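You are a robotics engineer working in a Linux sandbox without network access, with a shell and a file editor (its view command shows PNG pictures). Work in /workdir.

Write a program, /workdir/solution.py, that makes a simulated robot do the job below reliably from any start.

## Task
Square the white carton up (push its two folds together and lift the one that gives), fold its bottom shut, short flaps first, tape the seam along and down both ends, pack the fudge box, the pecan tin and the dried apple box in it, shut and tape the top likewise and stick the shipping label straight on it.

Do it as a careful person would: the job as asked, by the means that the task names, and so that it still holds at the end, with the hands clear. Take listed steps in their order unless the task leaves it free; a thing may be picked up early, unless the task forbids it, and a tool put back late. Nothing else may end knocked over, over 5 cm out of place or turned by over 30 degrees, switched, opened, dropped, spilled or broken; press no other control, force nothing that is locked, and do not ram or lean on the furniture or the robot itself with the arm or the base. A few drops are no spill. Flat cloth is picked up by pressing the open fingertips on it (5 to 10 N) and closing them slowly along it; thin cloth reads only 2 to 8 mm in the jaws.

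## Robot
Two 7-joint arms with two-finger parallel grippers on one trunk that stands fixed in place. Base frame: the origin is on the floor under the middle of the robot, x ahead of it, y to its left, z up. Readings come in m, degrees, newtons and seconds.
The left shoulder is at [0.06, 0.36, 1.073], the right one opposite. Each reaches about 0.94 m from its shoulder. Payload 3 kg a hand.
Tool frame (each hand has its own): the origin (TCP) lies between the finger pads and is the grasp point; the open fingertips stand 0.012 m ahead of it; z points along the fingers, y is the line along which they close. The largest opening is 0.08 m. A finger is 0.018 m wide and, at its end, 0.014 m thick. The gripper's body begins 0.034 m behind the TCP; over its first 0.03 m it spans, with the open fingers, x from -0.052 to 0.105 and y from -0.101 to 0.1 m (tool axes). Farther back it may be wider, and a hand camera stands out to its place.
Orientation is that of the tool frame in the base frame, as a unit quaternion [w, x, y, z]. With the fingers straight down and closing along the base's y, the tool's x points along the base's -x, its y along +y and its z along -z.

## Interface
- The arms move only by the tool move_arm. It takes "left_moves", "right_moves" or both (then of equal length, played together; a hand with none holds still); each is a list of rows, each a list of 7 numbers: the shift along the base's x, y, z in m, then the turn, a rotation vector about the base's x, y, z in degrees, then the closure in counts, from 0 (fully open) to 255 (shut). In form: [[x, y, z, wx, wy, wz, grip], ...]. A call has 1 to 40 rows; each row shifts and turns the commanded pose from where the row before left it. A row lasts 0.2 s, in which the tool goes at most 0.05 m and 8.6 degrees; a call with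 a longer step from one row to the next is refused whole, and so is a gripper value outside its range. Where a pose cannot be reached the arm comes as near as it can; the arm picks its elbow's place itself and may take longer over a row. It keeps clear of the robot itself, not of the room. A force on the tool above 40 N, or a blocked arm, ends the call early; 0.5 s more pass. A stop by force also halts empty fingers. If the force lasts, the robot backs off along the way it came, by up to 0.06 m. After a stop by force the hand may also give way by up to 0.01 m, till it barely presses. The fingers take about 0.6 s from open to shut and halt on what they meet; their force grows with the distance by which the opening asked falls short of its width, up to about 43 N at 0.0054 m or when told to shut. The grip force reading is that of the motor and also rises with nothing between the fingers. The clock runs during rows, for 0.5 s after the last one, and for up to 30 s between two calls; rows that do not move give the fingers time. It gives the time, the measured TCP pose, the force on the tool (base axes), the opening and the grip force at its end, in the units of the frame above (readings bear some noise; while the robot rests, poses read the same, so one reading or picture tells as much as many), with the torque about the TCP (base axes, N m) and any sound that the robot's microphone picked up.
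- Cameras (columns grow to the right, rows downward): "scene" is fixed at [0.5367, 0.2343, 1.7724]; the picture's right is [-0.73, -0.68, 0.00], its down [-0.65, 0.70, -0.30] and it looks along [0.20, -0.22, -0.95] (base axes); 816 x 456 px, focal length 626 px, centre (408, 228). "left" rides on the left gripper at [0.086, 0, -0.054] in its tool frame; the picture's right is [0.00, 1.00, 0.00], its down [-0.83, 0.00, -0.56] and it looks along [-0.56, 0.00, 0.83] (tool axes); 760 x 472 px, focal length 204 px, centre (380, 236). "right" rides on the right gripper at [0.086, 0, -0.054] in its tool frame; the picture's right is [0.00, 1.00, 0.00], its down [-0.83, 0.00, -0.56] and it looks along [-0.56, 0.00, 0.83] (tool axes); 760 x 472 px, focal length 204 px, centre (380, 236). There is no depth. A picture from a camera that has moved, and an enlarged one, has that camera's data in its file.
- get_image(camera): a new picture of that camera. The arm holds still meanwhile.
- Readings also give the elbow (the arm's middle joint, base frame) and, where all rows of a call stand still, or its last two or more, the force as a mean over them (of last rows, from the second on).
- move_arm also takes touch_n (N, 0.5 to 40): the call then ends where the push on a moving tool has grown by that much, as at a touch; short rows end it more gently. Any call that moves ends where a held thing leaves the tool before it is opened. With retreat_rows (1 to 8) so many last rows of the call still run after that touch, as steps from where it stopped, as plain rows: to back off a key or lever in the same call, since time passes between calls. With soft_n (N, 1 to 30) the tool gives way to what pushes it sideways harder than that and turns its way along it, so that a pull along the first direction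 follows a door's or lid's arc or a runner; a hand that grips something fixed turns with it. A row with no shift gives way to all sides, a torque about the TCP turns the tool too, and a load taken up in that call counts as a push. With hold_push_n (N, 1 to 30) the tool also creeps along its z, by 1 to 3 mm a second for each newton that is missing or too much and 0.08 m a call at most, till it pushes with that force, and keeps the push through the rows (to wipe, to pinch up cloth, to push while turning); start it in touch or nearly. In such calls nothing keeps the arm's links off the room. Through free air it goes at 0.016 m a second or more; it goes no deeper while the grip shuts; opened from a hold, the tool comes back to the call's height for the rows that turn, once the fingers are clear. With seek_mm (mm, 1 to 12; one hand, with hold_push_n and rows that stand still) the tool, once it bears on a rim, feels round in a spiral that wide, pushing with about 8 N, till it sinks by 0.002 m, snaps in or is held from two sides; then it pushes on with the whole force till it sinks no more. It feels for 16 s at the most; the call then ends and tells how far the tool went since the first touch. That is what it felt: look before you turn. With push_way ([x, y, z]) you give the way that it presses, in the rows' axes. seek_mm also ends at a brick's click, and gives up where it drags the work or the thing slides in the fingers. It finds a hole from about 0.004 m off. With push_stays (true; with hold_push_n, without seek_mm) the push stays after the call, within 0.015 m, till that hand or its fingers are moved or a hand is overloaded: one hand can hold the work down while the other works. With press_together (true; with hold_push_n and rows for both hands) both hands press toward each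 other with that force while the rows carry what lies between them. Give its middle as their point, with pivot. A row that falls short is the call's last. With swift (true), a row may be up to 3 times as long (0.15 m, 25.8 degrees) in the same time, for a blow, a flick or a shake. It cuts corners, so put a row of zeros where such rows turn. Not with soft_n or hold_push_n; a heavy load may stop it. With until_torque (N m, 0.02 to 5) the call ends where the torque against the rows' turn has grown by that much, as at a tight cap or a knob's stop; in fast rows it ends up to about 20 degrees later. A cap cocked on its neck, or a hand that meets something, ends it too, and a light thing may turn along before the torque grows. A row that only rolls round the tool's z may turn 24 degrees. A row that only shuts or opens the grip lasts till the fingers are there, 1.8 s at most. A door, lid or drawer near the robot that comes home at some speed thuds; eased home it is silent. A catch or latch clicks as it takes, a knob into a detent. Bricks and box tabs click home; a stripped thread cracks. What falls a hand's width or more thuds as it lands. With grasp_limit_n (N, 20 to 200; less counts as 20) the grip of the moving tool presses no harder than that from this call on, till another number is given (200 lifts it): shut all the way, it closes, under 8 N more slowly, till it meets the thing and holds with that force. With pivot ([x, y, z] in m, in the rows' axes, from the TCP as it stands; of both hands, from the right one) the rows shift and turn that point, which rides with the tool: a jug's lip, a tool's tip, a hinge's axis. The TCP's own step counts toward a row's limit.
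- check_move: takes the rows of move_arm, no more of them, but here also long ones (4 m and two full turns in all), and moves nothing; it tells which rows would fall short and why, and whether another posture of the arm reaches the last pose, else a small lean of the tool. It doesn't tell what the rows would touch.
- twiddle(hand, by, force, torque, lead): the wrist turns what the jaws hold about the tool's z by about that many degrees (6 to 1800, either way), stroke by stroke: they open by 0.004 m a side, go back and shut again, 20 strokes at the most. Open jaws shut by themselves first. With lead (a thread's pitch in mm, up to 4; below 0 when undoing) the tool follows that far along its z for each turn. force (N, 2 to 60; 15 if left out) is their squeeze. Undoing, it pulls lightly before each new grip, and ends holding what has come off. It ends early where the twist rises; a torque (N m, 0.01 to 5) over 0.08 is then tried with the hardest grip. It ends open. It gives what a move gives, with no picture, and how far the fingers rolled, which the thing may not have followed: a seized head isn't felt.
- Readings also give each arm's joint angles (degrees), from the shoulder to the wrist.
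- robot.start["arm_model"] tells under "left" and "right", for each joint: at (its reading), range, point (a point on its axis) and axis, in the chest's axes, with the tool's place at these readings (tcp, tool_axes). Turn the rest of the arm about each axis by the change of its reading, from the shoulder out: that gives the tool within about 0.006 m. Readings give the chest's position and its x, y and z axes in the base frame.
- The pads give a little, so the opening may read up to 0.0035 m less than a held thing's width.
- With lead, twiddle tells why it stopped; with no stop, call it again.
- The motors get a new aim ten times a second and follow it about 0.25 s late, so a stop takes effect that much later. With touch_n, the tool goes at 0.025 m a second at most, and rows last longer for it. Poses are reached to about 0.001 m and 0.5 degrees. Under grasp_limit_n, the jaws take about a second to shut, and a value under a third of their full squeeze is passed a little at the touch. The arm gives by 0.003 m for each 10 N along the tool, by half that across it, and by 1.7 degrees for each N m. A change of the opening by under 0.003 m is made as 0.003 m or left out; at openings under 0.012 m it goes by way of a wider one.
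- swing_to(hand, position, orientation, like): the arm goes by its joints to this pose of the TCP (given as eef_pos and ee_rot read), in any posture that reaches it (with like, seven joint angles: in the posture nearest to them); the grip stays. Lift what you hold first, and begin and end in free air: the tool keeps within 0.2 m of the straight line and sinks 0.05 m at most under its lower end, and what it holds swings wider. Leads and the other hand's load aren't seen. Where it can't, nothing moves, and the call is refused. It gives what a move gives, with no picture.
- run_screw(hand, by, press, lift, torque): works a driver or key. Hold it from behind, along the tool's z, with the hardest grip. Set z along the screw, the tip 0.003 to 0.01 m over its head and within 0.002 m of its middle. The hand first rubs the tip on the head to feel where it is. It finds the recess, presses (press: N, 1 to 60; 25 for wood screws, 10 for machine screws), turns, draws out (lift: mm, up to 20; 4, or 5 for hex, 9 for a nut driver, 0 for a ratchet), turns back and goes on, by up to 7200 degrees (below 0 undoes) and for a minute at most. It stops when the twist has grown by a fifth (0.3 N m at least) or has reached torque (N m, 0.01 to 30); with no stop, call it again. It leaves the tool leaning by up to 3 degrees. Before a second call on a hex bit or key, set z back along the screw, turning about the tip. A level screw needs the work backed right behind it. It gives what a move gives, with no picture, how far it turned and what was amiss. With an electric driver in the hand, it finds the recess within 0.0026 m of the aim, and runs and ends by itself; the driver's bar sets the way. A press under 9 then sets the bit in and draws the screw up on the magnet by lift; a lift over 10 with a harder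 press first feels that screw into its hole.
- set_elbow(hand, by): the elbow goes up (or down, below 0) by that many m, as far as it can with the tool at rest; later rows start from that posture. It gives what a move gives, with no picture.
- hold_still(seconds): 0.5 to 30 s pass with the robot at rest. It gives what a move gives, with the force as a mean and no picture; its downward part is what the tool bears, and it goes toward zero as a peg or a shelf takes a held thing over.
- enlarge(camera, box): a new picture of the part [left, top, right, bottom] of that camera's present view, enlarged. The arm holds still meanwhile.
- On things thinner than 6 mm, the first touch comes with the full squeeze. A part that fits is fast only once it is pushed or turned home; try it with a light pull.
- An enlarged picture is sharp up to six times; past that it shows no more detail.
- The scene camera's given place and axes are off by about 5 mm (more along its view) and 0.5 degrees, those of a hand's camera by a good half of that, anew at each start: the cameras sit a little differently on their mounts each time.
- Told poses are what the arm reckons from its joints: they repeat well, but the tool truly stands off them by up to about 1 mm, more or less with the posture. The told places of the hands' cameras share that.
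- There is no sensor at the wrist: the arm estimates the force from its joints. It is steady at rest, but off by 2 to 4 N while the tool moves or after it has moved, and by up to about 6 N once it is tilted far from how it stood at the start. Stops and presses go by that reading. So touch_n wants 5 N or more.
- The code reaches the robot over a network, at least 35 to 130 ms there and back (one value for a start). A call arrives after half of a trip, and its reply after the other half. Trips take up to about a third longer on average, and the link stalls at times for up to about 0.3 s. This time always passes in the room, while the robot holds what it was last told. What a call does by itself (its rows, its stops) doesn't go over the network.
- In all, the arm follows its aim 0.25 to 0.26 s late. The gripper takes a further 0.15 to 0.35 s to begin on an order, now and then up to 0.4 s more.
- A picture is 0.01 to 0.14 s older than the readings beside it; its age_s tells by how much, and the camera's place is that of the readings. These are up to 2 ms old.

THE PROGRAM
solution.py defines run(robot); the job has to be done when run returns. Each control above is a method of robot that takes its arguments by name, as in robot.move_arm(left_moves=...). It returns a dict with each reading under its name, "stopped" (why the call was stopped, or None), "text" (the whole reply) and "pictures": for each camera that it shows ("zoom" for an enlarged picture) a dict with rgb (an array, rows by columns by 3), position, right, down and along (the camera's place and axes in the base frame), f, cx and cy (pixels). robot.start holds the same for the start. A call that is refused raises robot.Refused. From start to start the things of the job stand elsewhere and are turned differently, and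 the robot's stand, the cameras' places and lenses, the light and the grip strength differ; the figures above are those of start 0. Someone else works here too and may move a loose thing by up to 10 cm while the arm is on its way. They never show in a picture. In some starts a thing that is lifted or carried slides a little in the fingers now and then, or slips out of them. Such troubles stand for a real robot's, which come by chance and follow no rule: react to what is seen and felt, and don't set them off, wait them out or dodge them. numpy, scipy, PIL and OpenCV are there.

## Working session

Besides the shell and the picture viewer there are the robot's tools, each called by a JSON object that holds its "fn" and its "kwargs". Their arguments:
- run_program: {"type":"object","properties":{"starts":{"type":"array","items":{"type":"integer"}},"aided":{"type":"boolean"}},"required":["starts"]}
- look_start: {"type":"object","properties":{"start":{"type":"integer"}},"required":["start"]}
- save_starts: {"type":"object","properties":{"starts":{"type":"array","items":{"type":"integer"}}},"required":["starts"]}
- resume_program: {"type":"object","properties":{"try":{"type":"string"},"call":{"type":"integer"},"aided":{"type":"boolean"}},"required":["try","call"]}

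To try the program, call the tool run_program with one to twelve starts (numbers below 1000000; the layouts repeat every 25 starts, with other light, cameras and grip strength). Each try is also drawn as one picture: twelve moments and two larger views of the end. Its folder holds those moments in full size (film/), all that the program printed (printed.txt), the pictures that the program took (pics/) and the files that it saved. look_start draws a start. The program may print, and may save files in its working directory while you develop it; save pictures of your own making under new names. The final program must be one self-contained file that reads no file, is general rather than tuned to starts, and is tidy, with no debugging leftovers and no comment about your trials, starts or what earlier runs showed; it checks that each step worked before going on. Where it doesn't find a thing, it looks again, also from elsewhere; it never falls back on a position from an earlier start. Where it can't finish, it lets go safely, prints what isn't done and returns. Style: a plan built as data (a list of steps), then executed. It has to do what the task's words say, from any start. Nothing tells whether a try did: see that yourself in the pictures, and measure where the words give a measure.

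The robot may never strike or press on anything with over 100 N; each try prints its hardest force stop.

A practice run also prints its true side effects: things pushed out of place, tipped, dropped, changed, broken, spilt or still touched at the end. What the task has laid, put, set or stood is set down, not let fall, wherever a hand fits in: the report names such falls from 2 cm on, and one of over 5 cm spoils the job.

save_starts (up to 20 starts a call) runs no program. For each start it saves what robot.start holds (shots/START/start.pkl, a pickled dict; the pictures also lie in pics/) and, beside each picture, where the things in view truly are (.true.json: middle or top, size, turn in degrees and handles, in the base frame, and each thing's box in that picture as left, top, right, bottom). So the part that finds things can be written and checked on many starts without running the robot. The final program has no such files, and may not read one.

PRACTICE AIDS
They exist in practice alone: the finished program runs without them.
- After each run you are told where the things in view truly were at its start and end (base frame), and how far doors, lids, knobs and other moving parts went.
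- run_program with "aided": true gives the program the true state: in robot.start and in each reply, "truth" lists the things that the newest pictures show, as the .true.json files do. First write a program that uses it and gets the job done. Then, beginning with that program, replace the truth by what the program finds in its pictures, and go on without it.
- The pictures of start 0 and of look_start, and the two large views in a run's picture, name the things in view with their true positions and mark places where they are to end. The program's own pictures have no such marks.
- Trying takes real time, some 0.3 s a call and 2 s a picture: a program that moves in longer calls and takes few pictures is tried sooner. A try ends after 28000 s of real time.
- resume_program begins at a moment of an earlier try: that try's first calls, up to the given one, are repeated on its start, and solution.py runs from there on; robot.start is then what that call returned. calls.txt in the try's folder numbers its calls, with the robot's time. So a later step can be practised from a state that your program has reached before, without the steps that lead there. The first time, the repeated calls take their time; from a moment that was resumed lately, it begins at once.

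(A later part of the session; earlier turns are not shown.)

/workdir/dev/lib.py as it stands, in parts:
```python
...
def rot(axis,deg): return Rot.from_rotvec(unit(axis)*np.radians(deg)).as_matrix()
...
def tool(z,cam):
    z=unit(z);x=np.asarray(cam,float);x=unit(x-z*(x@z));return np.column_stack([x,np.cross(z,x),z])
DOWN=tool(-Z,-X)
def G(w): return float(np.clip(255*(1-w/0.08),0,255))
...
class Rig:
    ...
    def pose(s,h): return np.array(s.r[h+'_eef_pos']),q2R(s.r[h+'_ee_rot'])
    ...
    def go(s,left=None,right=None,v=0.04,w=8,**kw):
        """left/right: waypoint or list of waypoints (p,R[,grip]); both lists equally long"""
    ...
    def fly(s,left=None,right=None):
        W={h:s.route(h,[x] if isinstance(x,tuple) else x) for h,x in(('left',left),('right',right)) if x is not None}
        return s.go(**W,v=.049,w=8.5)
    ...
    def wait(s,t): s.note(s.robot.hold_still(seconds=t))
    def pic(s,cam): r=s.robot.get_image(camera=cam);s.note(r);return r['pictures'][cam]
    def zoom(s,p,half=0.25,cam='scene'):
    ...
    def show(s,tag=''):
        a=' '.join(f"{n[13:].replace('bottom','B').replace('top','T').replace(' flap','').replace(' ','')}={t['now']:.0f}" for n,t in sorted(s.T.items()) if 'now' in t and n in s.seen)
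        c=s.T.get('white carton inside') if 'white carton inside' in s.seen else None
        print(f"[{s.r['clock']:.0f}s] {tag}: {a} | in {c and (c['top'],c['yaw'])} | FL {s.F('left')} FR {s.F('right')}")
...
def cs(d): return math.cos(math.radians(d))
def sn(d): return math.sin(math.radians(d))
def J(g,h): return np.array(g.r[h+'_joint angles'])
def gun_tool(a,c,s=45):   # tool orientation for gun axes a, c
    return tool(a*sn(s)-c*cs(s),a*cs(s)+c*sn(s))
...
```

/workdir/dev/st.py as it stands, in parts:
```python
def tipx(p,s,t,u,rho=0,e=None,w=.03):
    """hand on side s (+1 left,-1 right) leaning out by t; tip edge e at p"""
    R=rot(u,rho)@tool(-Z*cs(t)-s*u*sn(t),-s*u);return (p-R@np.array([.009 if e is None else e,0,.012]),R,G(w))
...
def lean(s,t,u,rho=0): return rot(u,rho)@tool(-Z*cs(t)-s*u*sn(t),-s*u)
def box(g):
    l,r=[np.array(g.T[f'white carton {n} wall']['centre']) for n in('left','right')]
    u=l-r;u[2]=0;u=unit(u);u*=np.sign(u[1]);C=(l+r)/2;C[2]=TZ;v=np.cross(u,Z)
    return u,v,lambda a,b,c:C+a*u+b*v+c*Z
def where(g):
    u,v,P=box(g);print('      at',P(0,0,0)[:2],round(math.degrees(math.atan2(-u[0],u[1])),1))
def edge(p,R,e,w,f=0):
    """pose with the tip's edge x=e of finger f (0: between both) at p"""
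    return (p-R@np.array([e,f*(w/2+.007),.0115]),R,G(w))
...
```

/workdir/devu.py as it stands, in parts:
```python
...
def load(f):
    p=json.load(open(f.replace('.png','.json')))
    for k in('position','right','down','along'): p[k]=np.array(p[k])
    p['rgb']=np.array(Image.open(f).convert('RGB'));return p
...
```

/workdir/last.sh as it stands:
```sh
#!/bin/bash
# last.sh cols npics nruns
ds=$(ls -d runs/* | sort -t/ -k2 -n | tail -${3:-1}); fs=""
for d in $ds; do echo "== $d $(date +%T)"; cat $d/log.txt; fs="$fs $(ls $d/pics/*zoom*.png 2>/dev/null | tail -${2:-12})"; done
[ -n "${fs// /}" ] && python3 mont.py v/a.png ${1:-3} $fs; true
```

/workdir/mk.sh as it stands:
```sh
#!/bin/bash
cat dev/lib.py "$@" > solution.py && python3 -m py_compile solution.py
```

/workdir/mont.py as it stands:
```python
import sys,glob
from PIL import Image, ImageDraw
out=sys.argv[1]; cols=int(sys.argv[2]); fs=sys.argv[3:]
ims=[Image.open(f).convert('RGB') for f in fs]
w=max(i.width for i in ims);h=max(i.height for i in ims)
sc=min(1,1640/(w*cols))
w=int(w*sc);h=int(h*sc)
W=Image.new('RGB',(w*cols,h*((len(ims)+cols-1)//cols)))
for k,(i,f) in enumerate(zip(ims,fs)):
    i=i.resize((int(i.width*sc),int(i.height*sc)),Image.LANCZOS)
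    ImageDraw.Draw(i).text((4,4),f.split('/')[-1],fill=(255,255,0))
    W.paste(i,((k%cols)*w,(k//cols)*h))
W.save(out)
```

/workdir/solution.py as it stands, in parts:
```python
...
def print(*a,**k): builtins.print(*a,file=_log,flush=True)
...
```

```bash
cd /workdir; cat dev/st.py; echo ------; cat dev/e1.py; echo -----; cat runs/033_start37/calls.txt | cut -c1-150
```

```text
def tipx(p,s,t,u,rho=0,e=None,w=.03):
    """hand on side s (+1 left,-1 right) leaning out by t; tip edge e at p"""
    R=rot(u,rho)@tool(-Z*cs(t)-s*u*sn(t),-s*u);return (p-R@np.array([.009 if e is None else e,0,.012]),R,G(w))
def dump(g,names=None):
    for n,t in sorted(g.T.items()):
        if n in g.seen and 'carton' in n and(names is None or any(k in n for k in names)): print('   ',n[13:],t.get('centre',t.get('top')),t.get('now'),t.get('axis',t.get('yaw')),t.get('pivot',''))
def turn(g,c,u,h0,h1,off,c1=None,t=65,r0=-55,w=.036):
    """c: centre on the table; half extents: h0 up now, h1 along v now; off=(v,z) of the grip from the centre"""
    v=np.cross(u,Z);c1=c if c1 is None else c1
    def at(rho,d,lift=0):
        cc=c+(c1-c)*rho/90+Z*(h1*sn(rho)+h0*cs(rho)+lift);o=rot(u,rho)@(v*off[0]+Z*off[1])
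        return [tipx(cc+o+s*u*(.1135-d),s,t,u,rho+r0,w=w) for s in(1,-1)]
    return at
def both(g,ps,**kw): return g.go(left=[p[0] for p in ps],right=[p[1] for p in ps],**kw)
def press(p,n,R,w,f=0):
    """pose in which the finger tips (f=0 both, +-1 one) touch the plane through p with outward normal n"""
    ys=[sg*(w/2+k) for sg in((1,-1) if f==0 else (f,)) for k in(0,.014)]
    c=np.array([[x,y,.0115] for x in(-.009,.009) for y in ys])@R.T;m=c.mean(0)
    return (p-m+n*(m@n-(c@n).min()),R,G(w))
def lean(s,t,u,rho=0): return rot(u,rho)@tool(-Z*cs(t)-s*u*sn(t),-s*u)
def box(g):
    l,r=[np.array(g.T[f'white carton {n} wall']['centre']) for n in('left','right')]
    u=l-r;u[2]=0;u=unit(u);u*=np.sign(u[1]);C=(l+r)/2;C[2]=TZ;v=np.cross(u,Z)
    return u,v,lambda a,b,c:C+a*u+b*v+c*Z
def where(g):
    u,v,P=box(g);print('      at',P(0,0,0)[:2],round(math.degrees(math.atan2(-u[0],u[1])),1))
def edge(p,R,e,w,f=0):
    """pose with the tip's edge x=e of finger f (0: between both) at p"""
    return (p-R@np.array([e,f*(w/2+.007),.0115]),R,G(w))
def short(g,H,pre=58):
    u,v,P=box(g)
    def sf(s,a,back=0,r=.036,t=70,w=.05):
        d=Z*cs(a)-s*u*sn(a);n=s*u*cs(a)+Z*sn(a);R=lean(s,t,u)
        p,_,k=edge(P(s*.11,0,H-.003)+d*r+n*(.0035+back),R,-.009,w)
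        return (p+n*max(0,-.018*(R[:,0]@n)),R,k)
    both(g,[[tipx(P(s*.15,0,H+.03),s,70,u) for s in(1,-1)],[sf(1,pre,.015),sf(-1,0,.012)]],v=.03)
    if pre: g.go(left=[sf(1,b) for b in np.linspace(pre,105,6)]+[sf(1,105,-.007)],v=.006);g.show('left down');where(g)
    A=np.linspace(0,105,15)
    g.go(left=None if pre else [sf(1,b) for b in A],right=[sf(-1,b) for b in A]+[sf(-1,105,-.006)],v=.006);g.show('right down');where(g)
    u,v,P=box(g)
    Rb=rot(u,18)@tool(-Z,-v)
    g.go(left=[sf(1,b,.004) for b in(90,60)]+[tipx(P(.13,0,H+.09),1,50,u)],v=.02)
    at=lambda a,z:edge(P(a,.005,H+z),Rb,-.009,.08)
    g.fly(left=[at(.07,.1),at(.02,.06)]);print(J(g,'left'))
    g.go(left=[at(.016,.04),at(.004,.015),at(0,-.004)],v=.008);g.show('left holds');where(g);g.zoom(P(0,0,H),.25)
    u,v,P=box(g)
    g.go(right=[sf(-1,90,.01),tipx(P(-.15,-.02,H+.045),-1,75,u,w=.05)],v=.02)
def long(g,H):
    u,v,P=box(g)
    def pin(s,a,w,out=0,r=.058):
        Q=rot(u,-s*a);R=Q@lean(s,85,u)
        return (P(s*(.096+out),s*.075,H+.0005)+Q@(Z*r+s*v*.00175),R,G(w))
    g.go(right=[pin(-1,0,.05,.05),pin(-1,0,.05)],v=.02);g.go(right=pin(-1,0,0));g.show('near pinched');print(g.r['right_gripper_width'],g.r['right_grasp_force'],J(g,'right'));where(g)
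    g.go(right=[pin(-1,a,0) for a in range(5,41,5)],v=.01,w=5);g.show('near 40');where(g);g.zoom(P(0,0,H),.25)
    p,R=g.cmd['left']
    g.go(left=[(p-R[:,2]*.11,R,G(.05))],v=.03);g.show('left up')
    g.go(right=[pin(-1,a,0) for a in range(45,76,5)],v=.01,w=5);g.show('near 75');where(g)
    u,v,P=box(g)
    g.fly(left=[tipx(P(.17,.05,H+.13),1,60,u,w=.05),pin(1,0,.05,.05)]);g.go(left=pin(1,0,.05),v=.02);g.go(left=pin(1,0,0));g.show('far pinched');print(g.r['left_gripper_width'],J(g,'left'));where(g)
    g.go(left=[pin(1,a,0) for a in range(5,76,5)],v=.01,w=5);g.show('far 75');where(g);g.zoom(P(0,0,H),.25)
    both(g,[[pin(s,a,0) for s in(1,-1)] for a in(65,55,42)],v=.015)
    both(g,[[pin(s,42,.03) for s in(1,-1)]]);both(g,[[pin(s,42,.03,.05) for s in(1,-1)]],v=.015);g.show('free');where(g)
    u,v,P=box(g)
    hold=lambda z,a=-.078:edge(P(a,0,H+z),lean(-1,55,u),-.009,.06)
    g.go(right=[hold(.09,-.14),hold(.075)],v=.03)
    g.go(right=hold(.0),v=.008);g.show('right holds');where(g);g.zoom(P(0,0,H),.25)
------
def main(robot):
    g=Rig(robot,(G(.036),G(.036)));g.pic('scene');short(g,.176);long(g,.176)
-----
1 3.9 s move_arm
2 6.7 s move_arm
3 8.1 s move_arm
4 9.9 s move_arm
5 11.2 s move_arm
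6 12.0 s move_arm
7 13.8 s move_arm
8 15.0 s move_arm
9 16.1 s move_arm
10 17.5 s move_arm
11 19.5 s move_arm
12 21.5 s move_arm
13 23.4 s move_arm
14 25.0 s move_arm
15 26.6 s move_arm
16 28.2 s move_arm
17 29.4 s move_arm
18 32.0 s move_arm
19 33.1 s hold_still
20 35.5 s move_arm
21 37.4 s move_arm
22 39.4 s move_arm
23 40.8 s move_arm
24 42.3 s move_arm
25 43.7 s move_arm
26 43.7 s get_image
27 43.8 s enlarge
28 47.8 s move_arm
29 50.2 s move_arm
30 51.8 s hold_still
31 51.9 s get_image
32 56.9 s move_arm
33 58.0 s move_arm
34 59.2 s move_arm
35 63.8 s move_arm
36 65.6 s move_arm
37 66.5 s move_arm
38 66.6 s get_image
39 68.4 s move_arm
40 71.0 s move_arm
41 75.6 s move_arm
42 77.5 s move_arm
43 81.1 s move_arm
44 83.7 s move_arm
45 83.8 s get_image
46 83.9 s enlarge
47 86.0 s move_arm
48 88.0 s move_arm
49 89.4 s move_arm
50 91.6 s move_arm
51 91.6 s enlarge
52 93.0 s move_arm
53 95.2 s move_arm
54 99.3 s move_arm
55 100.5 s move_arm
56 101.9 s move_arm
57 105.5 s move_arm
58 105.6 s enlarge
59 107.3 s move_arm
60 108.7 s move_arm
61 110.1 s move_arm
62 112.7 s move_arm
63 115.3 s move_arm
64 115.3 s enlarge
```

```bash
cd /workdir; cat runs/033_start37/log.txt; sed -n '/^def main/,$p' runs/010_start37/solution.py; echo ----; sed -n '/^def main/,$p' runs/030_start37/solution.py; echo ---; sed -n '/^def main/,$p' runs/031_start37/solution.py; echo ---; sed -n '/^def main/,$p' runs/013_start14/solution.py; python3 - <<'E'
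import json
d=json.load(open('/workdir/shots/37/pics/000_scene.true.json'))
for t in d['things']: print(json.dumps(t)[:330])
E
```

```text
[71s] left down: backB=-1 backwall=93 frontB=-1 frontT=0 leftB=110 leftT=0 leftwall=87 rightB=1 rightT=-0 rightwall=87 | in ([0.677, 0.122, 0.917], -91.0) | FL [ 2.7 -4.2  9.5] FR [ 0.9 -1.3 -2.4]
      at [0.677  0.1165] -1.0
[76s] right down: backB=-0 backwall=93 frontB=-1 frontT=1 leftB=107 leftT=-0 leftwall=87 rightB=108 rightT=0 rightwall=87 | in ([0.681, 0.13, 0.911], -88.0) | FL [ 3.  -0.2  4.4] FR [0.9 1.6 7. ]
      at [0.6815 0.127 ] 1.8
[ -8.   39.6  35.3  77.9 -14.   85.4  29.1]
[84s] left holds: backB=-1 backT=-0 backwall=93 frontB=-1 frontT=1 leftB=91 leftwall=87 rightB=108 rightT=0 rightwall=87 | in ([0.681, 0.121, 0.911], -88.0) | FL [1.5 0.2 4.8] FR [-0.2  0.9  1.3]
      at [0.681 0.118] 2.0
[89s] near pinched: backB=-1 backT=0 backwall=93 frontB=-0 leftB=91 leftT=-0 leftwall=87 rightB=91 rightT=0 rightwall=87 | in None | FL [ 1.5 -0.2  5.5] FR [ 1.8 -0.1 -2.5]
0.0034 36.1 [-32.5  50.9  62.7 112.7  70.2  42.1  40.7]
      at [0.681 0.118] 2.0
[92s] near 40: backB=-1 backT=0 backwall=93 frontB=39 leftB=92 leftT=-0 leftwall=87 rightB=91 rightT=0 rightwall=87 | in None | FL [ 2.1 -0.5  5. ] FR [ 1.6 -2.2 -0.9]
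      at [0.681 0.118] 2.0
[93s] left up: backB=-1 backT=-0 backwall=93 frontB=39 leftB=88 leftT=-0 leftwall=87 rightB=83 rightT=0 rightwall=87 | in None | FL [1.  0.4 0.6] FR [ 2.2 -0.8  0.1]
[95s] near 75: backB=-1 backT=2 backwall=92 frontB=69 leftB=89 leftT=-0 leftwall=88 rightB=88 rightT=0 rightwall=88 | in None | FL [1.3 0.  1.3] FR [ 0.5 -1.6  9.6]
      at [0.6845 0.118 ] 1.8
[102s] far pinched: backB=-0 backT=3 backwall=92 frontB=69 leftB=89 leftT=-0 leftwall=88 rightB=88 rightT=0 rightwall=88 | in None | FL [ 4.3 -0.7  1. ] FR [ 0.3 -2.2  9.6]
0.0034 [-36.4  54.5  44.1  87.4  55.5  68.6  55.7]
      at [0.6845 0.1185] 1.8
[106s] far 75: backB=70 backT=2 backwall=92 frontB=69 leftB=89 leftT=-0 leftwall=88 rightB=89 rightT=0 rightwall=88 | in None | FL [ 6.4 -0.8  5.6] FR [-0.6 -1.8  9. ]
      at [0.684  0.1185] 2.1
[110s] free: backB=34 backT=1 backwall=92 frontB=40 leftB=88 leftT=-0 leftwall=88 rightB=88 rightT=0 rightwall=88 | in ([0.684, 0.121, 0.911], -88.0) | FL [ 4.6 -2.7  0.6] FR [ 1.8 -1.2 -1.8]
      at [0.684 0.118] 1.5
[115s] right holds: backB=84 backT=15 backwall=93 frontB=60 leftB=89 leftT=-0 leftwall=87 rightB=90 rightT=0 rightwall=87 | in ([0.716, 0.122, 0.91], -88.0) | FL [ 4.7 -0.7  0. ] FR [-0.3 -1.  15.9]
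      at [0.716 0.119] 2.6
def main(robot):
    g=Rig(robot);u,v,P=frame0(g)
    def sh(tag): print(f"{tag} wall {wall(g)} in {g.T['white carton inside']['top']} FL {g.F('left')} FR {g.F('right')} eL {((g.pose('left')[0]-g.cmd['left'][0])*1000).round(1)} eR {((g.pose('right')[0]-g.cmd['right'][0])*1000).round(1)}")
    def L(a,z,t):   # inner tip edge at (a,z), leaning out by t
        R=tool(-Z*cs(t)-u*sn(t),-u);return (P(a,0,z)-R@np.array([.009,0,.012]),R,G(.03))
    def Rr(a,z,t):
        R=tool(-Z*cs(t)+u*sn(t),u);return (P(a,0,z)-R@np.array([.009,0,.012]),R,G(.03))
    t=20;zl=.003;zr=.008
    g.go(left=[L(.125,.15,0),L(.125,.03,t)],right=[Rr(-.275,.15,0),Rr(-.275,.03,t)])
    g.go(left=[L(.125,zl+.002,t),L(.112,zl+.002,t)],right=[Rr(-.275,zr,t),Rr(-.262,zr,t)],v=.004);sh('near')
    for d in(.006,.008,.010,.012,.014,.016,.018):
        g.go(left=L(.11-d,zl+.002,t),right=Rr(-.26+d,zr,t),v=.002);sh(f'push {d}')
        g.go(right=Rr(-.26+d,zr+.012,t),v=.002);sh('   lift')
        if wall(g)>3.5: break
        g.go(right=Rr(-.26+d,zr,t),v=.003)
    for th,d,tl,hl in((10,.008,20,.005),(16,.005,20,.005),(25,.004,25,.005),(40,.003,35,.012),(55,.002,45,.022),(70,.002,55,.03),(80,.001,62,.035),(90,.001,62,.035)):
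        off=hl/math.tan(math.radians(th))*(th>30)-0.0035*sn(th)
        g.go(left=L(.11-d-off,hl,tl),right=Rr(-.11-.15*cs(th)+d-.0035*sn(th),.003+(.15-.004)*sn(th),t),v=.003 if th<12 else .006,w=3);sh(f'th{th}')
    g.zoom(P(0,0,.07),.3)
    g.go(right=(g.cmd['right'][0]-u*.03,None),v=.005);sh('back 3cm')
    g.go(right=(g.cmd['right'][0]-u*.03,None),v=.005);sh('back 6cm')
    g.go(right=(g.cmd['right'][0]-u*.08+Z*.03,None),v=.01);sh('released')
    g.wait(5);sh('5s')
    g.zoom(P(0,0,.07),.3)
----
def main(robot):
    g=Rig(robot,(G(.03),G(.03)));u=rot(Z,1)@Y;v=np.cross(u,Z);C=np.array([.643,.177,TZ])+v*.044
    P=lambda a,b,c:C+a*u+b*v+c*Z
    g.go(right=(None,None,G(.06)));g.go(right=(g.cmd['right'][0]-Z*.006,None),v=.002)
    def tip(a,r,yaw,back=0):
        d=-v*cs(a)-u*sn(a);n=u*cs(a)-v*sn(a)
        return press(P(.11,-.0455,.095)+d*r+n*(.0035+back),n,rot(Z,yaw)@lean(1,72,u),0)
    g.go(left=[tipx(P(.14,0,.06),1,60,u),tip(0,.055,15,.03),tip(0,.055,15,.004)],v=.02);g.wait(.5);print(J(g,'left'));g.show('ready')
    last=0
    for a in(30,60,90,105,120,135):
        g.go(left=[tip(b,.055,max(15,(b-30)*.62)) for b in range(last,a+1,5)],v=.006);g.show(f'fold {a}');last=a;print('    ',g.T['white carton back wall']['centre'],g.T['white carton back wall']['axis'],J(g,'left'))
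    g.zoom(P(0,0,.07),.3)
    g.go(left=[tip(b,.055,max(15,(b-30)*.62)) for b in range(last,29,-15)]+[tip(30,.055,15,back=.05)],v=.015);g.show('free')
    g.go(right=[tipx(P(-.125,0,.17),-1,20,u),tipx(P(-.17,0,.2),-1,40,u)],v=.01);g.wait(1);g.zoom(P(0,0,.07),.3);g.show('right off');dump(g,['wall'])
---
def main(robot):
    g=Rig(robot,(0,G(.03)));g.pic('scene');u,v,P=box(g)
    C1=P(-.06,-.01,0)
    at=turn(g,P(-.002,0,0),u,.0785,.1255,(-.02,.042),C1,t=84,r0=-90,w=.036)
    g.go(left=[tipx(P(.16,-.1,.14),1,65,u),tipx(P(.15,-.04,.15),1,80,u,-50),at(0,-.03)[0]],right=[tipx(P(-.16,0,.18),-1,50,u),tipx(P(-.15,0,.16),-1,84,u),at(0,-.03)[1]],v=.03,w=8)
    both(g,[at(0,-.002)],v=.01);d=.007
    both(g,[at(0,d)],v=.003);both(g,[at(0,d,.012)]+[at(r,d,.012) for r in range(5,91,5)],v=.012,w=5)
    both(g,[at(90,d,0.001),at(90,-.003,0.001)],v=.004);both(g,[at(90,-.03,0)],v=.02);g.show('released');where(g)
    u,v,P=box(g)
    def sf(s,a,r,t,back=0,w=.05):
        d=Z*cs(a)-s*u*sn(a);n=s*u*cs(a)+Z*sn(a)
        return press(P(s*.11,0,.173)+d*r+n*(.0035+back),n,lean(s,t,u),w)
    both(g,[[tipx(P(s*.15,0,.2),s,70,u) for s in(1,-1)],[sf(s,0,.045,65,.012) for s in(1,-1)]],v=.03)
    g.go(left=[sf(1,b,.035,65) for b in(30,50,60,70,80,90,100)],v=.006);g.show('left down');where(g)
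    last=0
    for a,r,t in((30,.045,65),(60,.04,65),(90,.035,65),(108,.035,62)):
        g.go(right=[sf(-1,b,r,t) for b in np.linspace(last,a,5)[1:]],v=.006);g.show(f'fold {a}');last=a;where(g)
    g.zoom(P(0,0,.17),.25)
    both(g,[[sf(s,b,.03,60) for s in(1,-1)] for b in(90,60,30)]+[[tipx(P(s*.17,0,.28),s,60,u) for s in(1,-1)]],v=.02);g.show('free');where(g)
    u,v,P=box(g)
    Rd=tool(-Z,-v)
    g.fly(right=[(P(-.1,-.035,.3),Rd,0),(P(0,-.035,.24),Rd,0)],left=tipx(P(.2,.1,.26),1,75,u,w=0))
    g.go(right=(P(0,-.035,.176+.010),Rd,0),v=.006);g.show('held');where(g);g.zoom(P(0,0,.17),.25)
    def lf(k,a,r=.055,back=0):
        d=Z*cs(a)-k*v*sn(a);n=k*v*cs(a)+Z*sn(a)
        return press(P(.095,k*.075,.1765)+d*r+n*(.0035+back),n,rot(u,-k*0)@rot(Z,-k*(90-a)*.25)@lean(1,66,u),0)
    g.go(left=[lf(1,0,back=.02),lf(1,0,back=.003)],v=.02);last=0
    for a in(15,30,60,90,100):
        g.go(left=[lf(1,b) for b in np.linspace(last,a,4)[1:]],v=.006);g.show(f'far {a}');last=a;where(g)
    g.zoom(P(0,0,.17),.25)
    g.go(right=(P(0,-.035,.3),Rd,0),v=.02);g.show('right up')
    g.go(left=[lf(1,b) for b in(70,40,20)],v=.02);g.show('left up');where(g);g.zoom(P(0,0,.17),.25)
---
def main(robot):
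    g=Rig(robot)
    g.go(left=(np.array([.5,.5,1.1]),DOWN),right=(np.array([.45,-.25,1.05]),DOWN));g.pic('left')
    t=g.T['blue tape gun']
    a=rot(Z,t['yaw'])@X;b=np.cross(Z,a);H=np.array(t['handles'][0])+a*.035
    R=gun_tool(a,Z)
    g.fly(left=[(H+Z*.2-a*.05,tool(-Z,a)),(H-R[:,2]*.1,R)]);print(J(g,'left'))
    g.go(left=(H+R[:,2]*.003,R),v=.02);print(J(g,'left'),g.F('left'))
    g.go(left=(None,None,255));g.wait(.5);print(g.r['left_gripper_width'],g.r['left_grasp_force'],g.F('left'),g.r['left_wrist_torque']);g.zoom(H,.3)
    g.go(left=(H+Z*.1,R),v=.015);g.wait(2);g.pic('left');print(g.r['left_gripper_width'],g.F('left'),g.r['left_wrist_torque'],g.T['blue tape gun'],H+Z*.1)
    g.go(left=(np.array([.65,.35,1.1]),R),v=.03)
    R2=gun_tool(-Z,-X)
    g.fly(left=(None,R2));print(J(g,'left'),rv(g.pose('left')[1]@R2.T))
    g.wait(1);g.pic('left');print(g.r['left_gripper_width'],g.F('left'),g.r['left_wrist_torque'],g.T['blue tape gun'],g.pose('left')[0])
    g.fly(right=(np.array([.62,0.1,.95]),tool(unit([.3,.8,-.3]),Z)));print(J(g,'right'))
    g.zoom([.65,.35,1.0],.3,'right')
{"name": "fudge box", "centre": [0.677, -0.237, 0.758], "size": [0.1, 0.052, 0.036], "yaw": 3.0, "tilt": 0, "foot_top_z": [0.74, 0.776], "box": [471, 148, 529, 197]}
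{"name": "white carton inside", "top": [0.643, 0.178, 0.818], "size": [0.208, 0.138], "yaw": -89.0}
{"name": "pecan tin", "centre": [0.507, -0.434, 0.771], "size": [0.056, 0.056, 0.062], "yaw": -43.0, "tilt": 0, "foot_top_z": [0.74, 0.802], "box": [604, 117, 643, 155]}
{"name": "dried apple box", "centre": [0.642, -0.367, 0.76], "size": [0.05, 0.085, 0.04], "yaw": -29.0, "tilt": 0, "foot_top_z": [0.74, 0.78], "box": [522, 108, 574, 153]}
{"name": "shipping label", "centre": [0.803, -0.216, 0.815], "size": [0.076, 0.114, 0.0], "yaw": -115.0, "tilt": 0, "foot_top_z": [0.814, 0.816], "box": [411, 106, 476, 172]}
{"name": "white carton left bottom flap", "centre": [0.602, 0.213, 0.748], "handles": [[0.573, 0.188, 0.749]], "moves": "turns", "axis": [0.02, -1.0, 0.03], "pivot": [0.64, 0.213, 0.748], "now": 0.0, "shut_open": [90.0, 0.0], "box": [395, 343, 447, 433]}
{"name": "white carton left wall", "centre": [0.687, 0.214, 0.748], "moves": "turns", "axis": [-1.0, -0.02, 0.0], "pivot": [0.688, 0.139, 0.749], "now": 2.0, "shut_open": [90.0, 0.0], "box": [328, 315, 414, 409]}
{"name": "white carton front bottom flap", "centre": [0.599, 0.177, 0.742], "handles": [[0.568, 0.212, 0.742]], "moves": "turns", "axis": [-0.02, 1.0, 0.0], "pivot": [0.637, 0.178, 0.742], "now": 0.0, "shut_open": [90.0, 0.0], "box": [406, 342, 450, 434]}
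{"name": "white carton left top flap", "centre": [0.772, 0.216, 0.748], "handles": [[0.802, 0.216, 0.748]], "moves": "turns", "axis": [-0.02, 1.0, -0.03], "pivot": [0.734, 0.215, 0.748], "now": 0.0, "shut_open": [90.0, 0.0], "box": [296, 295, 371, 382]}
{"name": "white carton front top flap", "centre": [0.776, 0.18, 0.742], "handles": [[0.806, 0.181, 0.742]], "moves": "turns", "axis": [0.02, -1.0, 0.0], "pivot": [0.738, 0.18, 0.742], "now": 0.0, "shut_open": [90.0, 0.0], "box": [295, 292, 370, 360]}
{"name": "white carton back bottom flap", "centre": [0.601, 0.027, 0.751], "handles": [[0.572, -0.009, 0.751]], "moves": "turns", "axis": [0.02, -1.0, 0.0], "pivot": [0.639, 0.028, 0.751], "now": 0.0, "shut_open": [90.0, 0.0], "box": [416, 248, 507, 363]}
{"name": "white carton back wall", "centre": [0.69, 0.029, 0.751], "moves": "turns", "axis": [-1.0, -0.02, 0.0], "pivot": [0.692, -0.081, 0.749], "now": 178.0, "shut_open": [90.0, 0.0], "box": [370, 219, 475, 343]}
{"name": "white carton back top flap", "centre": [0.779, 0.031, 0.751], "handles": [[0.809, 0.031, 0.751]], "moves": "turns", "axis": [-0.02, 1.0, 0.0], "pivot": [0.741, 0.03, 0.751], "now": 0.0, "shut_open": [90.0, 0.0], "box": [338, 201, 429, 312]}
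```

View /workdir/start0/pics/000_scene.png

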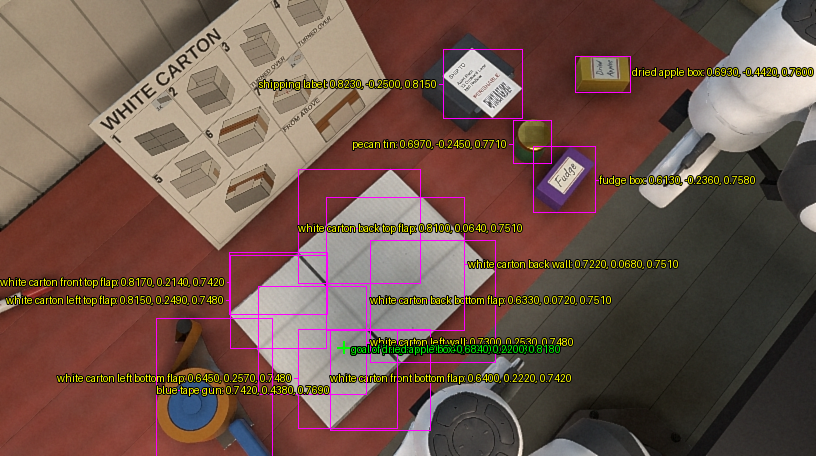

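```bash
cd /workdir; cat lay.py; python3 - < lay.py | head -40; cat devu.py; cat devk.py
```

```text
from devu import *
import pickle
tiles=[]
for s in range(25):
    T={}
    for c in ['scene','left','right']:
        for t in json.load(open(f'shots/{s}/pics/000_{c}.true.json'))['things']: T[t['name']]=t
    d=pickle.load(open(f'shots/{s}/start.pkl','rb'))
    res=0.0033;x0,x1,y0,y1=0.35,1.2,-0.55,0.80
    im=ortho(d['pictures']['scene'],0.75,x0,x1,y0,y1,res)
    def px(p): return (int((y1-p[1])/res),int((x1-p[0])/res))
    def rect(c,sz,yaw,col):
        a=np.radians(yaw);e=np.array([np.cos(a),np.sin(a)]);f=np.array([-e[1],e[0]])
        cv2.polylines(im,[np.array([px(np.array(c[:2])+e*sz[0]/2*i+f*sz[1]/2*j) for i,j in((1,1),(1,-1),(-1,-1),(-1,1))])],True,col,1)
    for n,t in T.items():
        if 'size' in t and 'centre' in t and 'carton' not in n: rect(t['centre'],t['size'],t['yaw'],(0,255,255))
    t=T['white carton inside'];a=np.radians(t['yaw']);e=np.array([np.cos(a),np.sin(a)]);f=np.array([-e[1],e[0]])
    rect(np.array(t['top'][:2])+e*0.075+f*0.044,(0.37,0.25),t['yaw'],(0,255,0))
    for y in(.36,-.36): cv2.circle(im,px((0.06,y)),int(.79/res),(255,255,0),1)
    cv2.putText(im,str(s),(3,14),0,0.5,(255,255,255),1)
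    tiles.append(im)
tiles+= [np.zeros_like(im)]*3
Image.fromarray(np.vstack([np.hstack(tiles[i:i+4]) for i in range(0,28,4)])).save('v/a.png')
import json,numpy as np,cv2
from PIL import Image
def load(f):
    p=json.load(open(f.replace('.png','.json')))
    for k in('position','right','down','along'): p[k]=np.array(p[k])
    p['rgb']=np.array(Image.open(f).convert('RGB'));return p
def ray(p,u,v):
    d=p['along']+(u-p['cx'])/p['f']*p['right']+(v-p['cy'])/p['f']*p['down'];return d/np.linalg.norm(d)
def onz(p,u,v,z):
    d=ray(p,u,v);return p['position']+d*(z-p['position'][2])/d[2]
def tri(obs):
    A=np.zeros((3,3));b=np.zeros(3)
    for p,u,v in obs:
        d=ray(p,u,v);M=np.eye(3)-np.outer(d,d);A+=M;b+=M@p['position']
    x=np.linalg.solve(A,b)
    return x,[round(float(np.linalg.norm(np.cross(x-p['position'],ray(p,u,v)))),4) for p,u,v in obs]
def ortho(p,z,x0,x1,y0,y1,res):
    xs=np.arange(x1,x0,-res);ys=np.arange(y1,y0,-res)
    X,Y=np.meshgrid(xs,ys,indexing='ij')
    d=np.stack([X,Y,np.full_like(X,z)],-1)-p['position'];zz=d@p['along']
    u=p['cx']+p['f']*(d@p['right'])/zz;v=p['cy']+p['f']*(d@p['down'])/zz
    return cv2.remap(p['rgb'],(u-0.5).astype('f4'),(v-0.5).astype('f4'),cv2.INTER_LINEAR)
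exec(open('dev/lib.py').read().split('import builtins')[0])
import pickle
def cs(d): return math.cos(math.radians(d))
def sn(d): return math.sin(math.radians(d))
S=pickle.load(open('shots/0/start.pkl','rb'))
ARM={h:Arm(S['arm_model'][h],S['chest position'],S['chest axes']) for h in('left','right')}
def path(h,wps,q=None,show=True):
    A=ARM[h];q=A.at if q is None else q;p0,R0=A.fk(q)[:2]
    for p,R in wps:
        w=rv(R@R0.T);k=int(max(np.linalg.norm(p-p0)/.04,np.linalg.norm(w)/10))+1;worst=0
        for i in range(1,k+1):
            q,n=A.ik(p0+(p-p0)*i/k,Rot.from_rotvec(w*i/k,degrees=True).as_matrix()@R0,q);worst=max(worst,n)
        p0,R0=p,R
        if show: print(np.degrees(q).round(),round(worst,4),'elbow',A.fk(q)[2][3].round(2))
    return q
```

```bash
cd /workdir; sed -n '/^def main/,$p' runs/016_start14/solution.py; cat runs/016_start14/log.txt | cut -c1-200 | head -30; python3 - <<'E'
import json
for c in('left','right'):
  d=json.load(open(f'/workdir/shots/37/pics/000_{c}.true.json'))
  for t in d['things']:
    if 'carton' not in t['name']: print(json.dumps(t)[:330])
E
```

```text
def main(robot):
    g=Rig(robot,(255,0))
    pr=np.array([0.1716,0.0296,0.142]);Rg=np.array([[0.8004,-0.0157,0.5993],[-0.0164,-0.9999,-0.0042],[0.5993,-0.0065,-0.8005]])
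    U,_,V=np.linalg.svd(Rg);Rg=U@V
    def gp(x,phi):
        Gw=rot(Y,-phi)@np.column_stack([-Z,-X,Y]);Rt=Gw@Rg.T;return (np.array(x)-Rt@pr,Rt)
    print(gp([.72,0,.77],30)[0],gp([.72,0,.77],-30)[0])
    g.fly(right=[view([.70,-.06,.87],[.72,.17,.76],-Z)]);print(J(g,'right'))
    g.fly(left=gp([.7,.175,.86],0));print(J(g,'left'))
    for phi,x,dx in((20,.72,-.0),(36,.72,.04),(-40,.72,.04),(0,.76,-.04)):
        if not dx: dx=.04
        g.go(left=[gp([x,.175,.80],phi),gp([x,.175,.772],phi)]);g.wait(.5);F0=g.F('left');print(J(g,'left'))
        z=.770
        while z>.745:
            z-=.002;g.go(left=gp([x,.175,z],phi),v=.002);f=g.F('left')-F0
            if f[2]>16: break
        print(phi,z,f);g.wait(1.5)
        g.go(left=gp([x+dx,.175,z],phi),v=.005);print(' rolled',g.F('left')-F0,g.r['text'].split('clock')[0])
        g.zoom([.73,.175,.77],.1,'right')
        g.go(left=gp([x+dx,.175,.785],phi),v=.005);print(' lift',g.F('left')-F0,g.T.get('white carton inside',{}).get('top'))
        g.zoom([.73,.175,.77],.1,'right')
    print([t for t in g.T.values() if 'tape' in t['name']])
[0.5803 0.011  0.9456] [0.8022 0.011  0.9788]
[ 10.4  48.3  22.9  87.   17.3  33.2 -74.5]
[116.3 -81.7 -83.4 109.3 -38.9  57.1 -54.9]
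[105.9 -83.8 -97.6 130.4 -56.7  30.5 -65.7]
20 0.744 [-3.  -1.5 15.3]
 rolled [-1.4 -2.4 10.5] 
 lift [-0.8 -2.3 -1.7] [0.696, 0.142, 0.818]
[ 103.5  -75.8 -109.7  140.9  -72.5    6.3  -67.3]
36 0.744 [-1.9  4.  16.8]
 rolled [-3.4 -0.4 16.1] 
 lift [ 2.4  1.6 -0.2] [0.696, 0.142, 0.819]
  off left [-0.0341 -0.0002  0.0207] [  0.0824 -10.7224   0.129 ] [ 162.5  -84.8 -100.3   29.9  -20.6   96.2  -60.6] ''
[ 163.8  -84.8 -100.7   27.6  -20.4   97.3  -60.4]
  off left [-0.0341  0.0002  0.0239] [ 0.1025 -9.7903  0.5058] [ 164.3  -84.7 -102.3   26.8  -18.6   97.6  -60.5] ''
  off left [-0.0344  0.0001  0.0249] [ 0.1025 -9.7903  0.5058] [ 164.   -84.4 -103.3   27.5  -17.6   97.2  -60.7] ''
  off left [-0.0344  0.0002  0.0257] [ 0.2786 -9.2978  0.6738] [ 163.6  -84.2 -104.1   28.3  -16.8   96.8  -60.4] ''
  off left [-0.034   0.0008  0.0264] [ 0.1367 -8.9442  1.032 ] [ 163.7  -84.  -105.5   28.1  -15.2   96.7  -60.4] ''
  off left [-0.0344  0.0006  0.0274] [ 0.0563 -8.8836  1.0216] [ 164.3  -84.1 -105.7   27.1  -15.    97.1  -60.6] ''
  off left [-0.0343  0.0006  0.0271] [ 0.4051 -8.6293  1.2436] [ 164.4  -84.  -106.7   27.2  -14.2   97.   -60.4] ''
  off left [-0.034   0.0004  0.0279] [ 0.2393 -8.1359  1.5328] [ 163.8  -83.8 -107.2   28.3  -13.4   96.3  -60.1] ''
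  off left [-0.0342  0.0002  0.0289] [ 0.2393 -8.1359  1.5328] [ 164.2  -84.  -107.4   27.5  -13.3   96.7  -60.2] ''
  off left [-0.0343  0.0003  0.0302] [ 0.4153 -7.6431  1.7007] [ 164.5  -84.1 -107.6   27.   -13.2   96.9  -59.9] ''
  off left [-0.0346  0.0001  0.0302] [ 0.425  -7.6977  1.6196] [ 163.9  -84.  -107.6   28.3  -13.2   96.3  -59.9] ''
  off left [-0.0347  0.0001  0.0314] [ 0.1544 -7.3536  1.8306] [ 164.4  -84.3 -107.7   27.2  -12.9   96.7  -59.8] ''
  off left [-0.0348  0.0002  0.0321] [ 0.1544 -7.3536  1.8306] [ 163.9  -84.1 -108.2   28.3  -12.4   96.2  -59.8] ''
  off left [-0.0346  0.0002  0.0321] [ 0.3303 -6.8609  1.9984] [ 164.6  -84.4 -108.6   27.   -12.2   96.8  -59.6] ''
-40 0.744 [-1.  -1.7  3.2]
  off left [-0.0745  0.      0.0312] [ 0.3544 -7.      2.0677] [ 164.   -84.1 -108.8   28.3  -11.9   96.   -59.6] ''
 rolled [-0.3 -1.7  3.5] 
  off left [-0.0738  0.     -0.0092] [ 0.0126 -6.9993  2.1889] [ 164.6  -84.4 -108.9   27.   -11.6   96.4  -59.8] ''
{"name": "fudge box", "centre": [0.677, -0.237, 0.758], "size": [0.1, 0.052, 0.036], "yaw": 3.0, "tilt": 0, "foot_top_z": [0.74, 0.776], "box": [73, 153, 156, 211]}
{"name": "pecan tin", "centre": [0.507, -0.434, 0.771], "size": [0.056, 0.056, 0.062], "yaw": -43.0, "tilt": 0, "foot_top_z": [0.74, 0.802]}
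{"name": "dried apple box", "centre": [0.642, -0.367, 0.76], "size": [0.05, 0.085, 0.04], "yaw": -29.0, "tilt": 0, "foot_top_z": [0.74, 0.78], "box": [0, 138, 79, 190]}
{"name": "shipping label", "centre": [0.803, -0.216, 0.815], "size": [0.076, 0.114, 0.0], "yaw": -115.0, "tilt": 0, "foot_top_z": [0.814, 0.816], "box": [115, 224, 168, 276]}
{"name": "fudge box", "centre": [0.677, -0.237, 0.758], "size": [0.1, 0.052, 0.036], "yaw": 3.0, "tilt": 0, "foot_top_z": [0.74, 0.776], "box": [389, 223, 413, 266]}
{"name": "pecan tin", "centre": [0.507, -0.434, 0.771], "size": [0.056, 0.056, 0.062], "yaw": -43.0, "tilt": 0, "foot_top_z": [0.74, 0.802], "box": [278, 157, 319, 197]}
{"name": "dried apple box", "centre": [0.642, -0.367, 0.76], "size": [0.05, 0.085, 0.04], "yaw": -29.0, "tilt": 0, "foot_top_z": [0.74, 0.78], "box": [321, 213, 366, 253]}
{"name": "shipping label", "centre": [0.803, -0.216, 0.815], "size": [0.076, 0.114, 0.0], "yaw": -115.0, "tilt": 0, "foot_top_z": [0.814, 0.816], "box": [384, 280, 434, 316]}
```

```bash
cd /workdir; python3 - <<'E'
s=open('dev/st.py').read()
i=s.index("    u,v,P=box(g)\n    hold=lambda")
s=s[:i]+'''def hold(g,H,s=-1,a=.085,t=55):
    h='left' if s>0 else 'right';u,v,P=box(g);R=lean(s,t,u);r=.066
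    at=lambda z,w,o=0:edge(P(s*(a+o),0,H+z),R,-.009,w)
    g.go(**{h:[at(.09,.08,.05),at(.075,.08)]},v=.03);g.go(**{h:at(.056,.08)},v=.008)
    A=list(range(38,91,4))
    g.go(**{h:[at(r*cs(b)+.0035*sn(b),2*(.075-r*sn(min(90,b+6))+.0035*cs(b+6))) for b in A]+[at(-.001,.018)]},v=.003);g.show('holds');where(g)
ROLL=np.array([.235,-.034,0])
def take_gun(g,s=35,a0=.035):
    g.fly(left=(np.array([.5,.52,1.1]),DOWN));g.pic('left');t=g.T['blue tape gun'];print(t)
    a=rot(Z,t['yaw'])@X;H=np.array(t['handles'][0])+a*a0-Z*.002;R=gun_tool(a,Z,s)
    g.fly(left=[(H+Z*.2-a*.05,tool(-Z,a),0),(H-R[:,2]*.1,R)]);print(J(g,'left'))
    g.go(left=(H,R),v=.02);g.go(left=(None,None,255));g.wait(.5);print(g.r['left_gripper_width'],g.r['left_grasp_force'])
    g.go(left=(H+Z*.3,R),v=.03);g.pic('left');print(g.T['blue tape gun'],H+Z*.3)
def gunp(p,T,lam,s=35,a0=.035):
    a=-Z*cs(lam)-T*sn(lam);b=-T*cs(lam)+Z*sn(lam);c=np.cross(a,b)
    return (p-a*(ROLL[0]-a0)-b*ROLL[1]-c*.002,gun_tool(a,c,s))
'''
open('dev/st.py','w').write(s)
E
cat > dev/e1.py <<'E'
def main(robot):
    g=Rig(robot,(G(.03),G(.03)));g.pic('scene');H=.176
    hold(g,H);u,v,P=box(g);g.zoom(P(0,0,H),.25)
    g.go(left=tipx(P(.2,.05,H+.13),1,50,u,w=.08))
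    take_gun(g)
    g.fly(left=[gunp(P(.25,-.02,H+.1),u,10),gunp(P(0,0,H+.06),u,10)]);print(J(g,'left'));g.zoom(P(0,0,H),.25);g.pic('left');g.show('ready');where(g);print(g.T['blue tape gun'],g.pose('left'))
E
./mk.sh dev/st.py dev/e1.py
```

```text
(no output)
```

{"fn": "resume_program", "kwargs": {"try": "033_start37", "call": 61, "aided": true}}

```text
start 37: the program ran to its end; ended at 144 s after 18 calls; force stops 0; side effects: gift carton back bottom is still touched; gift carton front bottom is still touched; gift gun is still touched; picture: runs/034_start37/film.png
truly, at the start (base frame, m): fudge box middle [0.677, -0.237, 0.758], turned 3.0 degrees; white carton inside top [0.643, 0.178, 0.818], turned -89.0 degrees; pecan tin middle [0.507, -0.434, 0.771], turned -43.0 degrees; dried apple box middle [0.642, -0.367, 0.76], turned -29.0 degrees; shipping label middle [0.803, -0.216, 0.815], turned -115.0 degrees; white carton left bottom flap middle [0.602, 0.213, 0.748], turned to 0.0 degrees (shut 90.0, open 0.0); white carton left wall middle [0.687, 0.214, 0.748], turned to 2.0 degrees (shut 90.0, open 0.0); white carton front bottom flap middle [0.599, 0.177, 0.742], turned to 0.0 degrees (shut 90.0, open 0.0); white carton left top flap middle [0.772, 0.216, 0.748], turned to 0.0 degrees (shut 90.0, open 0.0); white carton front top flap middle [0.776, 0.18, 0.742], turned to 0.0 degrees (shut 90.0, open 0.0); white carton back bottom flap middle [0.601, 0.027, 0.751], turned to 0.0 degrees (shut 90.0, open 0.0); white carton back wall middle [0.69, 0.029, 0.751], turned to 178.0 degrees (shut 90.0, open 0.0); white carton back top flap middle [0.779, 0.031, 0.751], turned to 0.0 degrees (shut 90.0, open 0.0)
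truly, at the end (base frame, m): white carton middle [0.601, 0.12, 0.866], turned -89.0 degrees; white carton inside top [0.677, 0.121, 0.911], turned -89.0 degrees; dried apple box middle [0.642, -0.367, 0.76], turned -29.0 degrees; shipping label middle [0.803, -0.216, 0.815], turned -115.0 degrees; white carton right bottom flap middle [0.68, 0.044, 0.913], turned to 90.0 degrees (shut 90.0, open 0.0); white carton right wall middle [0.679, 0.006, 0.866], turned to 87.4 degrees (shut 90.0, open 0.0); blue tape gun middle [0.674, 0.093, 1.118], turned -119.0 degrees; white carton back bottom flap middle [0.716, 0.115, 0.917], turned to 90.3 degrees (shut 90.0, open 0.0); white carton front bottom flap middle [0.639, 0.121, 0.917], turned to 90.3 degrees (shut 90.0, open 0.0); white carton back wall middle [0.754, 0.115, 0.866], turned to 92.6 degrees (shut 90.0, open 0.0); white carton left bottom flap middle [0.675, 0.192, 0.913], turned to 90.0 degrees (shut 90.0, open 0.0); white carton left wall middle [0.676, 0.23, 0.866], turned to 87.4 degrees (shut 90.0, open 0.0); white carton left top flap middle [0.676, 0.23, 0.782], turned to -0.1 degrees (shut 90.0, open 0.0); label feeder middle [0.826, -0.227, 0.777], turned -115.0 degrees; leaflet middle [1.093, -0.117, 0.873], turned -107.0 degrees
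truly, parts that move: white carton left bottom flap turns from 90 (shut) to 0 (open) degrees: 0 at the start, 0 to 110.1 on the way, 90 at the end; white carton left wall turns from 90 (shut) to 0 (open) degrees: 2 at the start, 2 to 87.6 on the way, 87.4 at the end; white carton front bottom flap turns from 90 (shut) to 0 (open) degrees: 0 at the start, -1.4 to 90.3 on the way, 90.3 at the end; white carton left top flap turns from 90 (shut) to 0 (open) degrees: 0 at the start, -0.1 to 0 on the way, -0.1 at the end; white carton front top flap turns from 90 (shut) to 0 (open) degrees: 0 at the start, 0 to 3.5 on the way, 3.2 at the end; white carton back bottom flap turns from 90 (shut) to 0 (open) degrees: 0 at the start, -1.2 to 90.3 on the way, 90.3 at the end; white carton back wall turns from 90 (shut) to 0 (open) degrees: 178 at the start, 92.4 to 178 on the way, 92.6 at the end; white carton back top flap turns from 90 (shut) to 0 (open) degrees: 0 at the start, -0.1 to 3 on the way, 1.9 at the end
```

```bash
cd /workdir; ./last.sh 2 4 1; tail -22 runs/034*/calls.txt | tr '\n' ';'
```

```text
== runs/034_start37 15:36:16
[120s] holds: backB=90 backT=0 backwall=93 frontB=90 leftB=90 leftT=-0 leftwall=87 rightB=90 rightT=0 rightwall=87 | in ([0.675, 0.121, 0.911], -89.0) | FL [ 4.3 -1.7  0. ] FR [ 1.8 -1.3  7.9]
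      at [0.6755 0.118 ] 0.8
{'name': 'blue tape gun', 'centre': [0.921, 0.409, 0.769], 'size': [0.307, 0.125, 0.058], 'yaw': -44.0, 'tilt': 0, 'foot_top_z': [0.74, 0.798], 'handles': [[0.842, 0.462, 0.769]]}
[-6.1 50.1 -8.1 81.2 57.  41.2 83.6]
0.0221 36.0
{'name': 'blue tape gun', 'centre': [0.927, 0.404, 1.072], 'size': [0.307, 0.125, 0.058], 'yaw': -44.0, 'tilt': 6, 'foot_top_z': [1.028, 1.116], 'handles': [[0.848, 0.456, 1.063]]} [0.8672 0.4377 1.067 ]
[-70.8 -14.6  87.2 125.  -18.3   1.1  47.7]
[144s] ready: backB=90 backT=2 backwall=93 frontB=90 leftB=90 leftwall=87 rightB=90 rightT=0 rightwall=87 | in ([0.677, 0.121, 0.911], -89.0) | FL [2.  9.6 1. ] FR [ 2.3 -4.7  6.2]
      at [0.6775 0.118 ] 0.8
{'name': 'blue tape gun', 'centre': [0.674, 0.093, 1.118], 'size': [0.307, 0.125, 0.058], 'yaw': -119.0, 'tilt': 85, 'foot_top_z': [0.954, 1.281], 'handles': [[0.683, 0.126, 1.206]]} (array([0.6771, 0.1219, 1.1804]), array([[-0.5635, -0.0106,  0.8261],
       [-0.1446,  0.9858, -0.086 ],
       [-0.8134, -0.1679, -0.557 ]]))
58 105.6 s enlarge;59 107.3 s move_arm;60 108.7 s move_arm;61 110.1 s move_arm;62 110.2 s get_image;63 112.6 s move_arm;64 113.8 s move_arm;65 120.0 s move_arm;66 120.0 s get_image;67 120.1 s enlarge;68 122.1 s move_arm;69 125.3 s move_arm;70 125.4 s get_image;71 130.9 s move_arm;72 132.5 s move_arm;73 134.1 s move_arm;74 135.1 s hold_still;75 137.8 s move_arm;76 137.9 s get_image;77 143.8 s move_arm;78 143.8 s enlarge;79 143.9 s get_image;
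```

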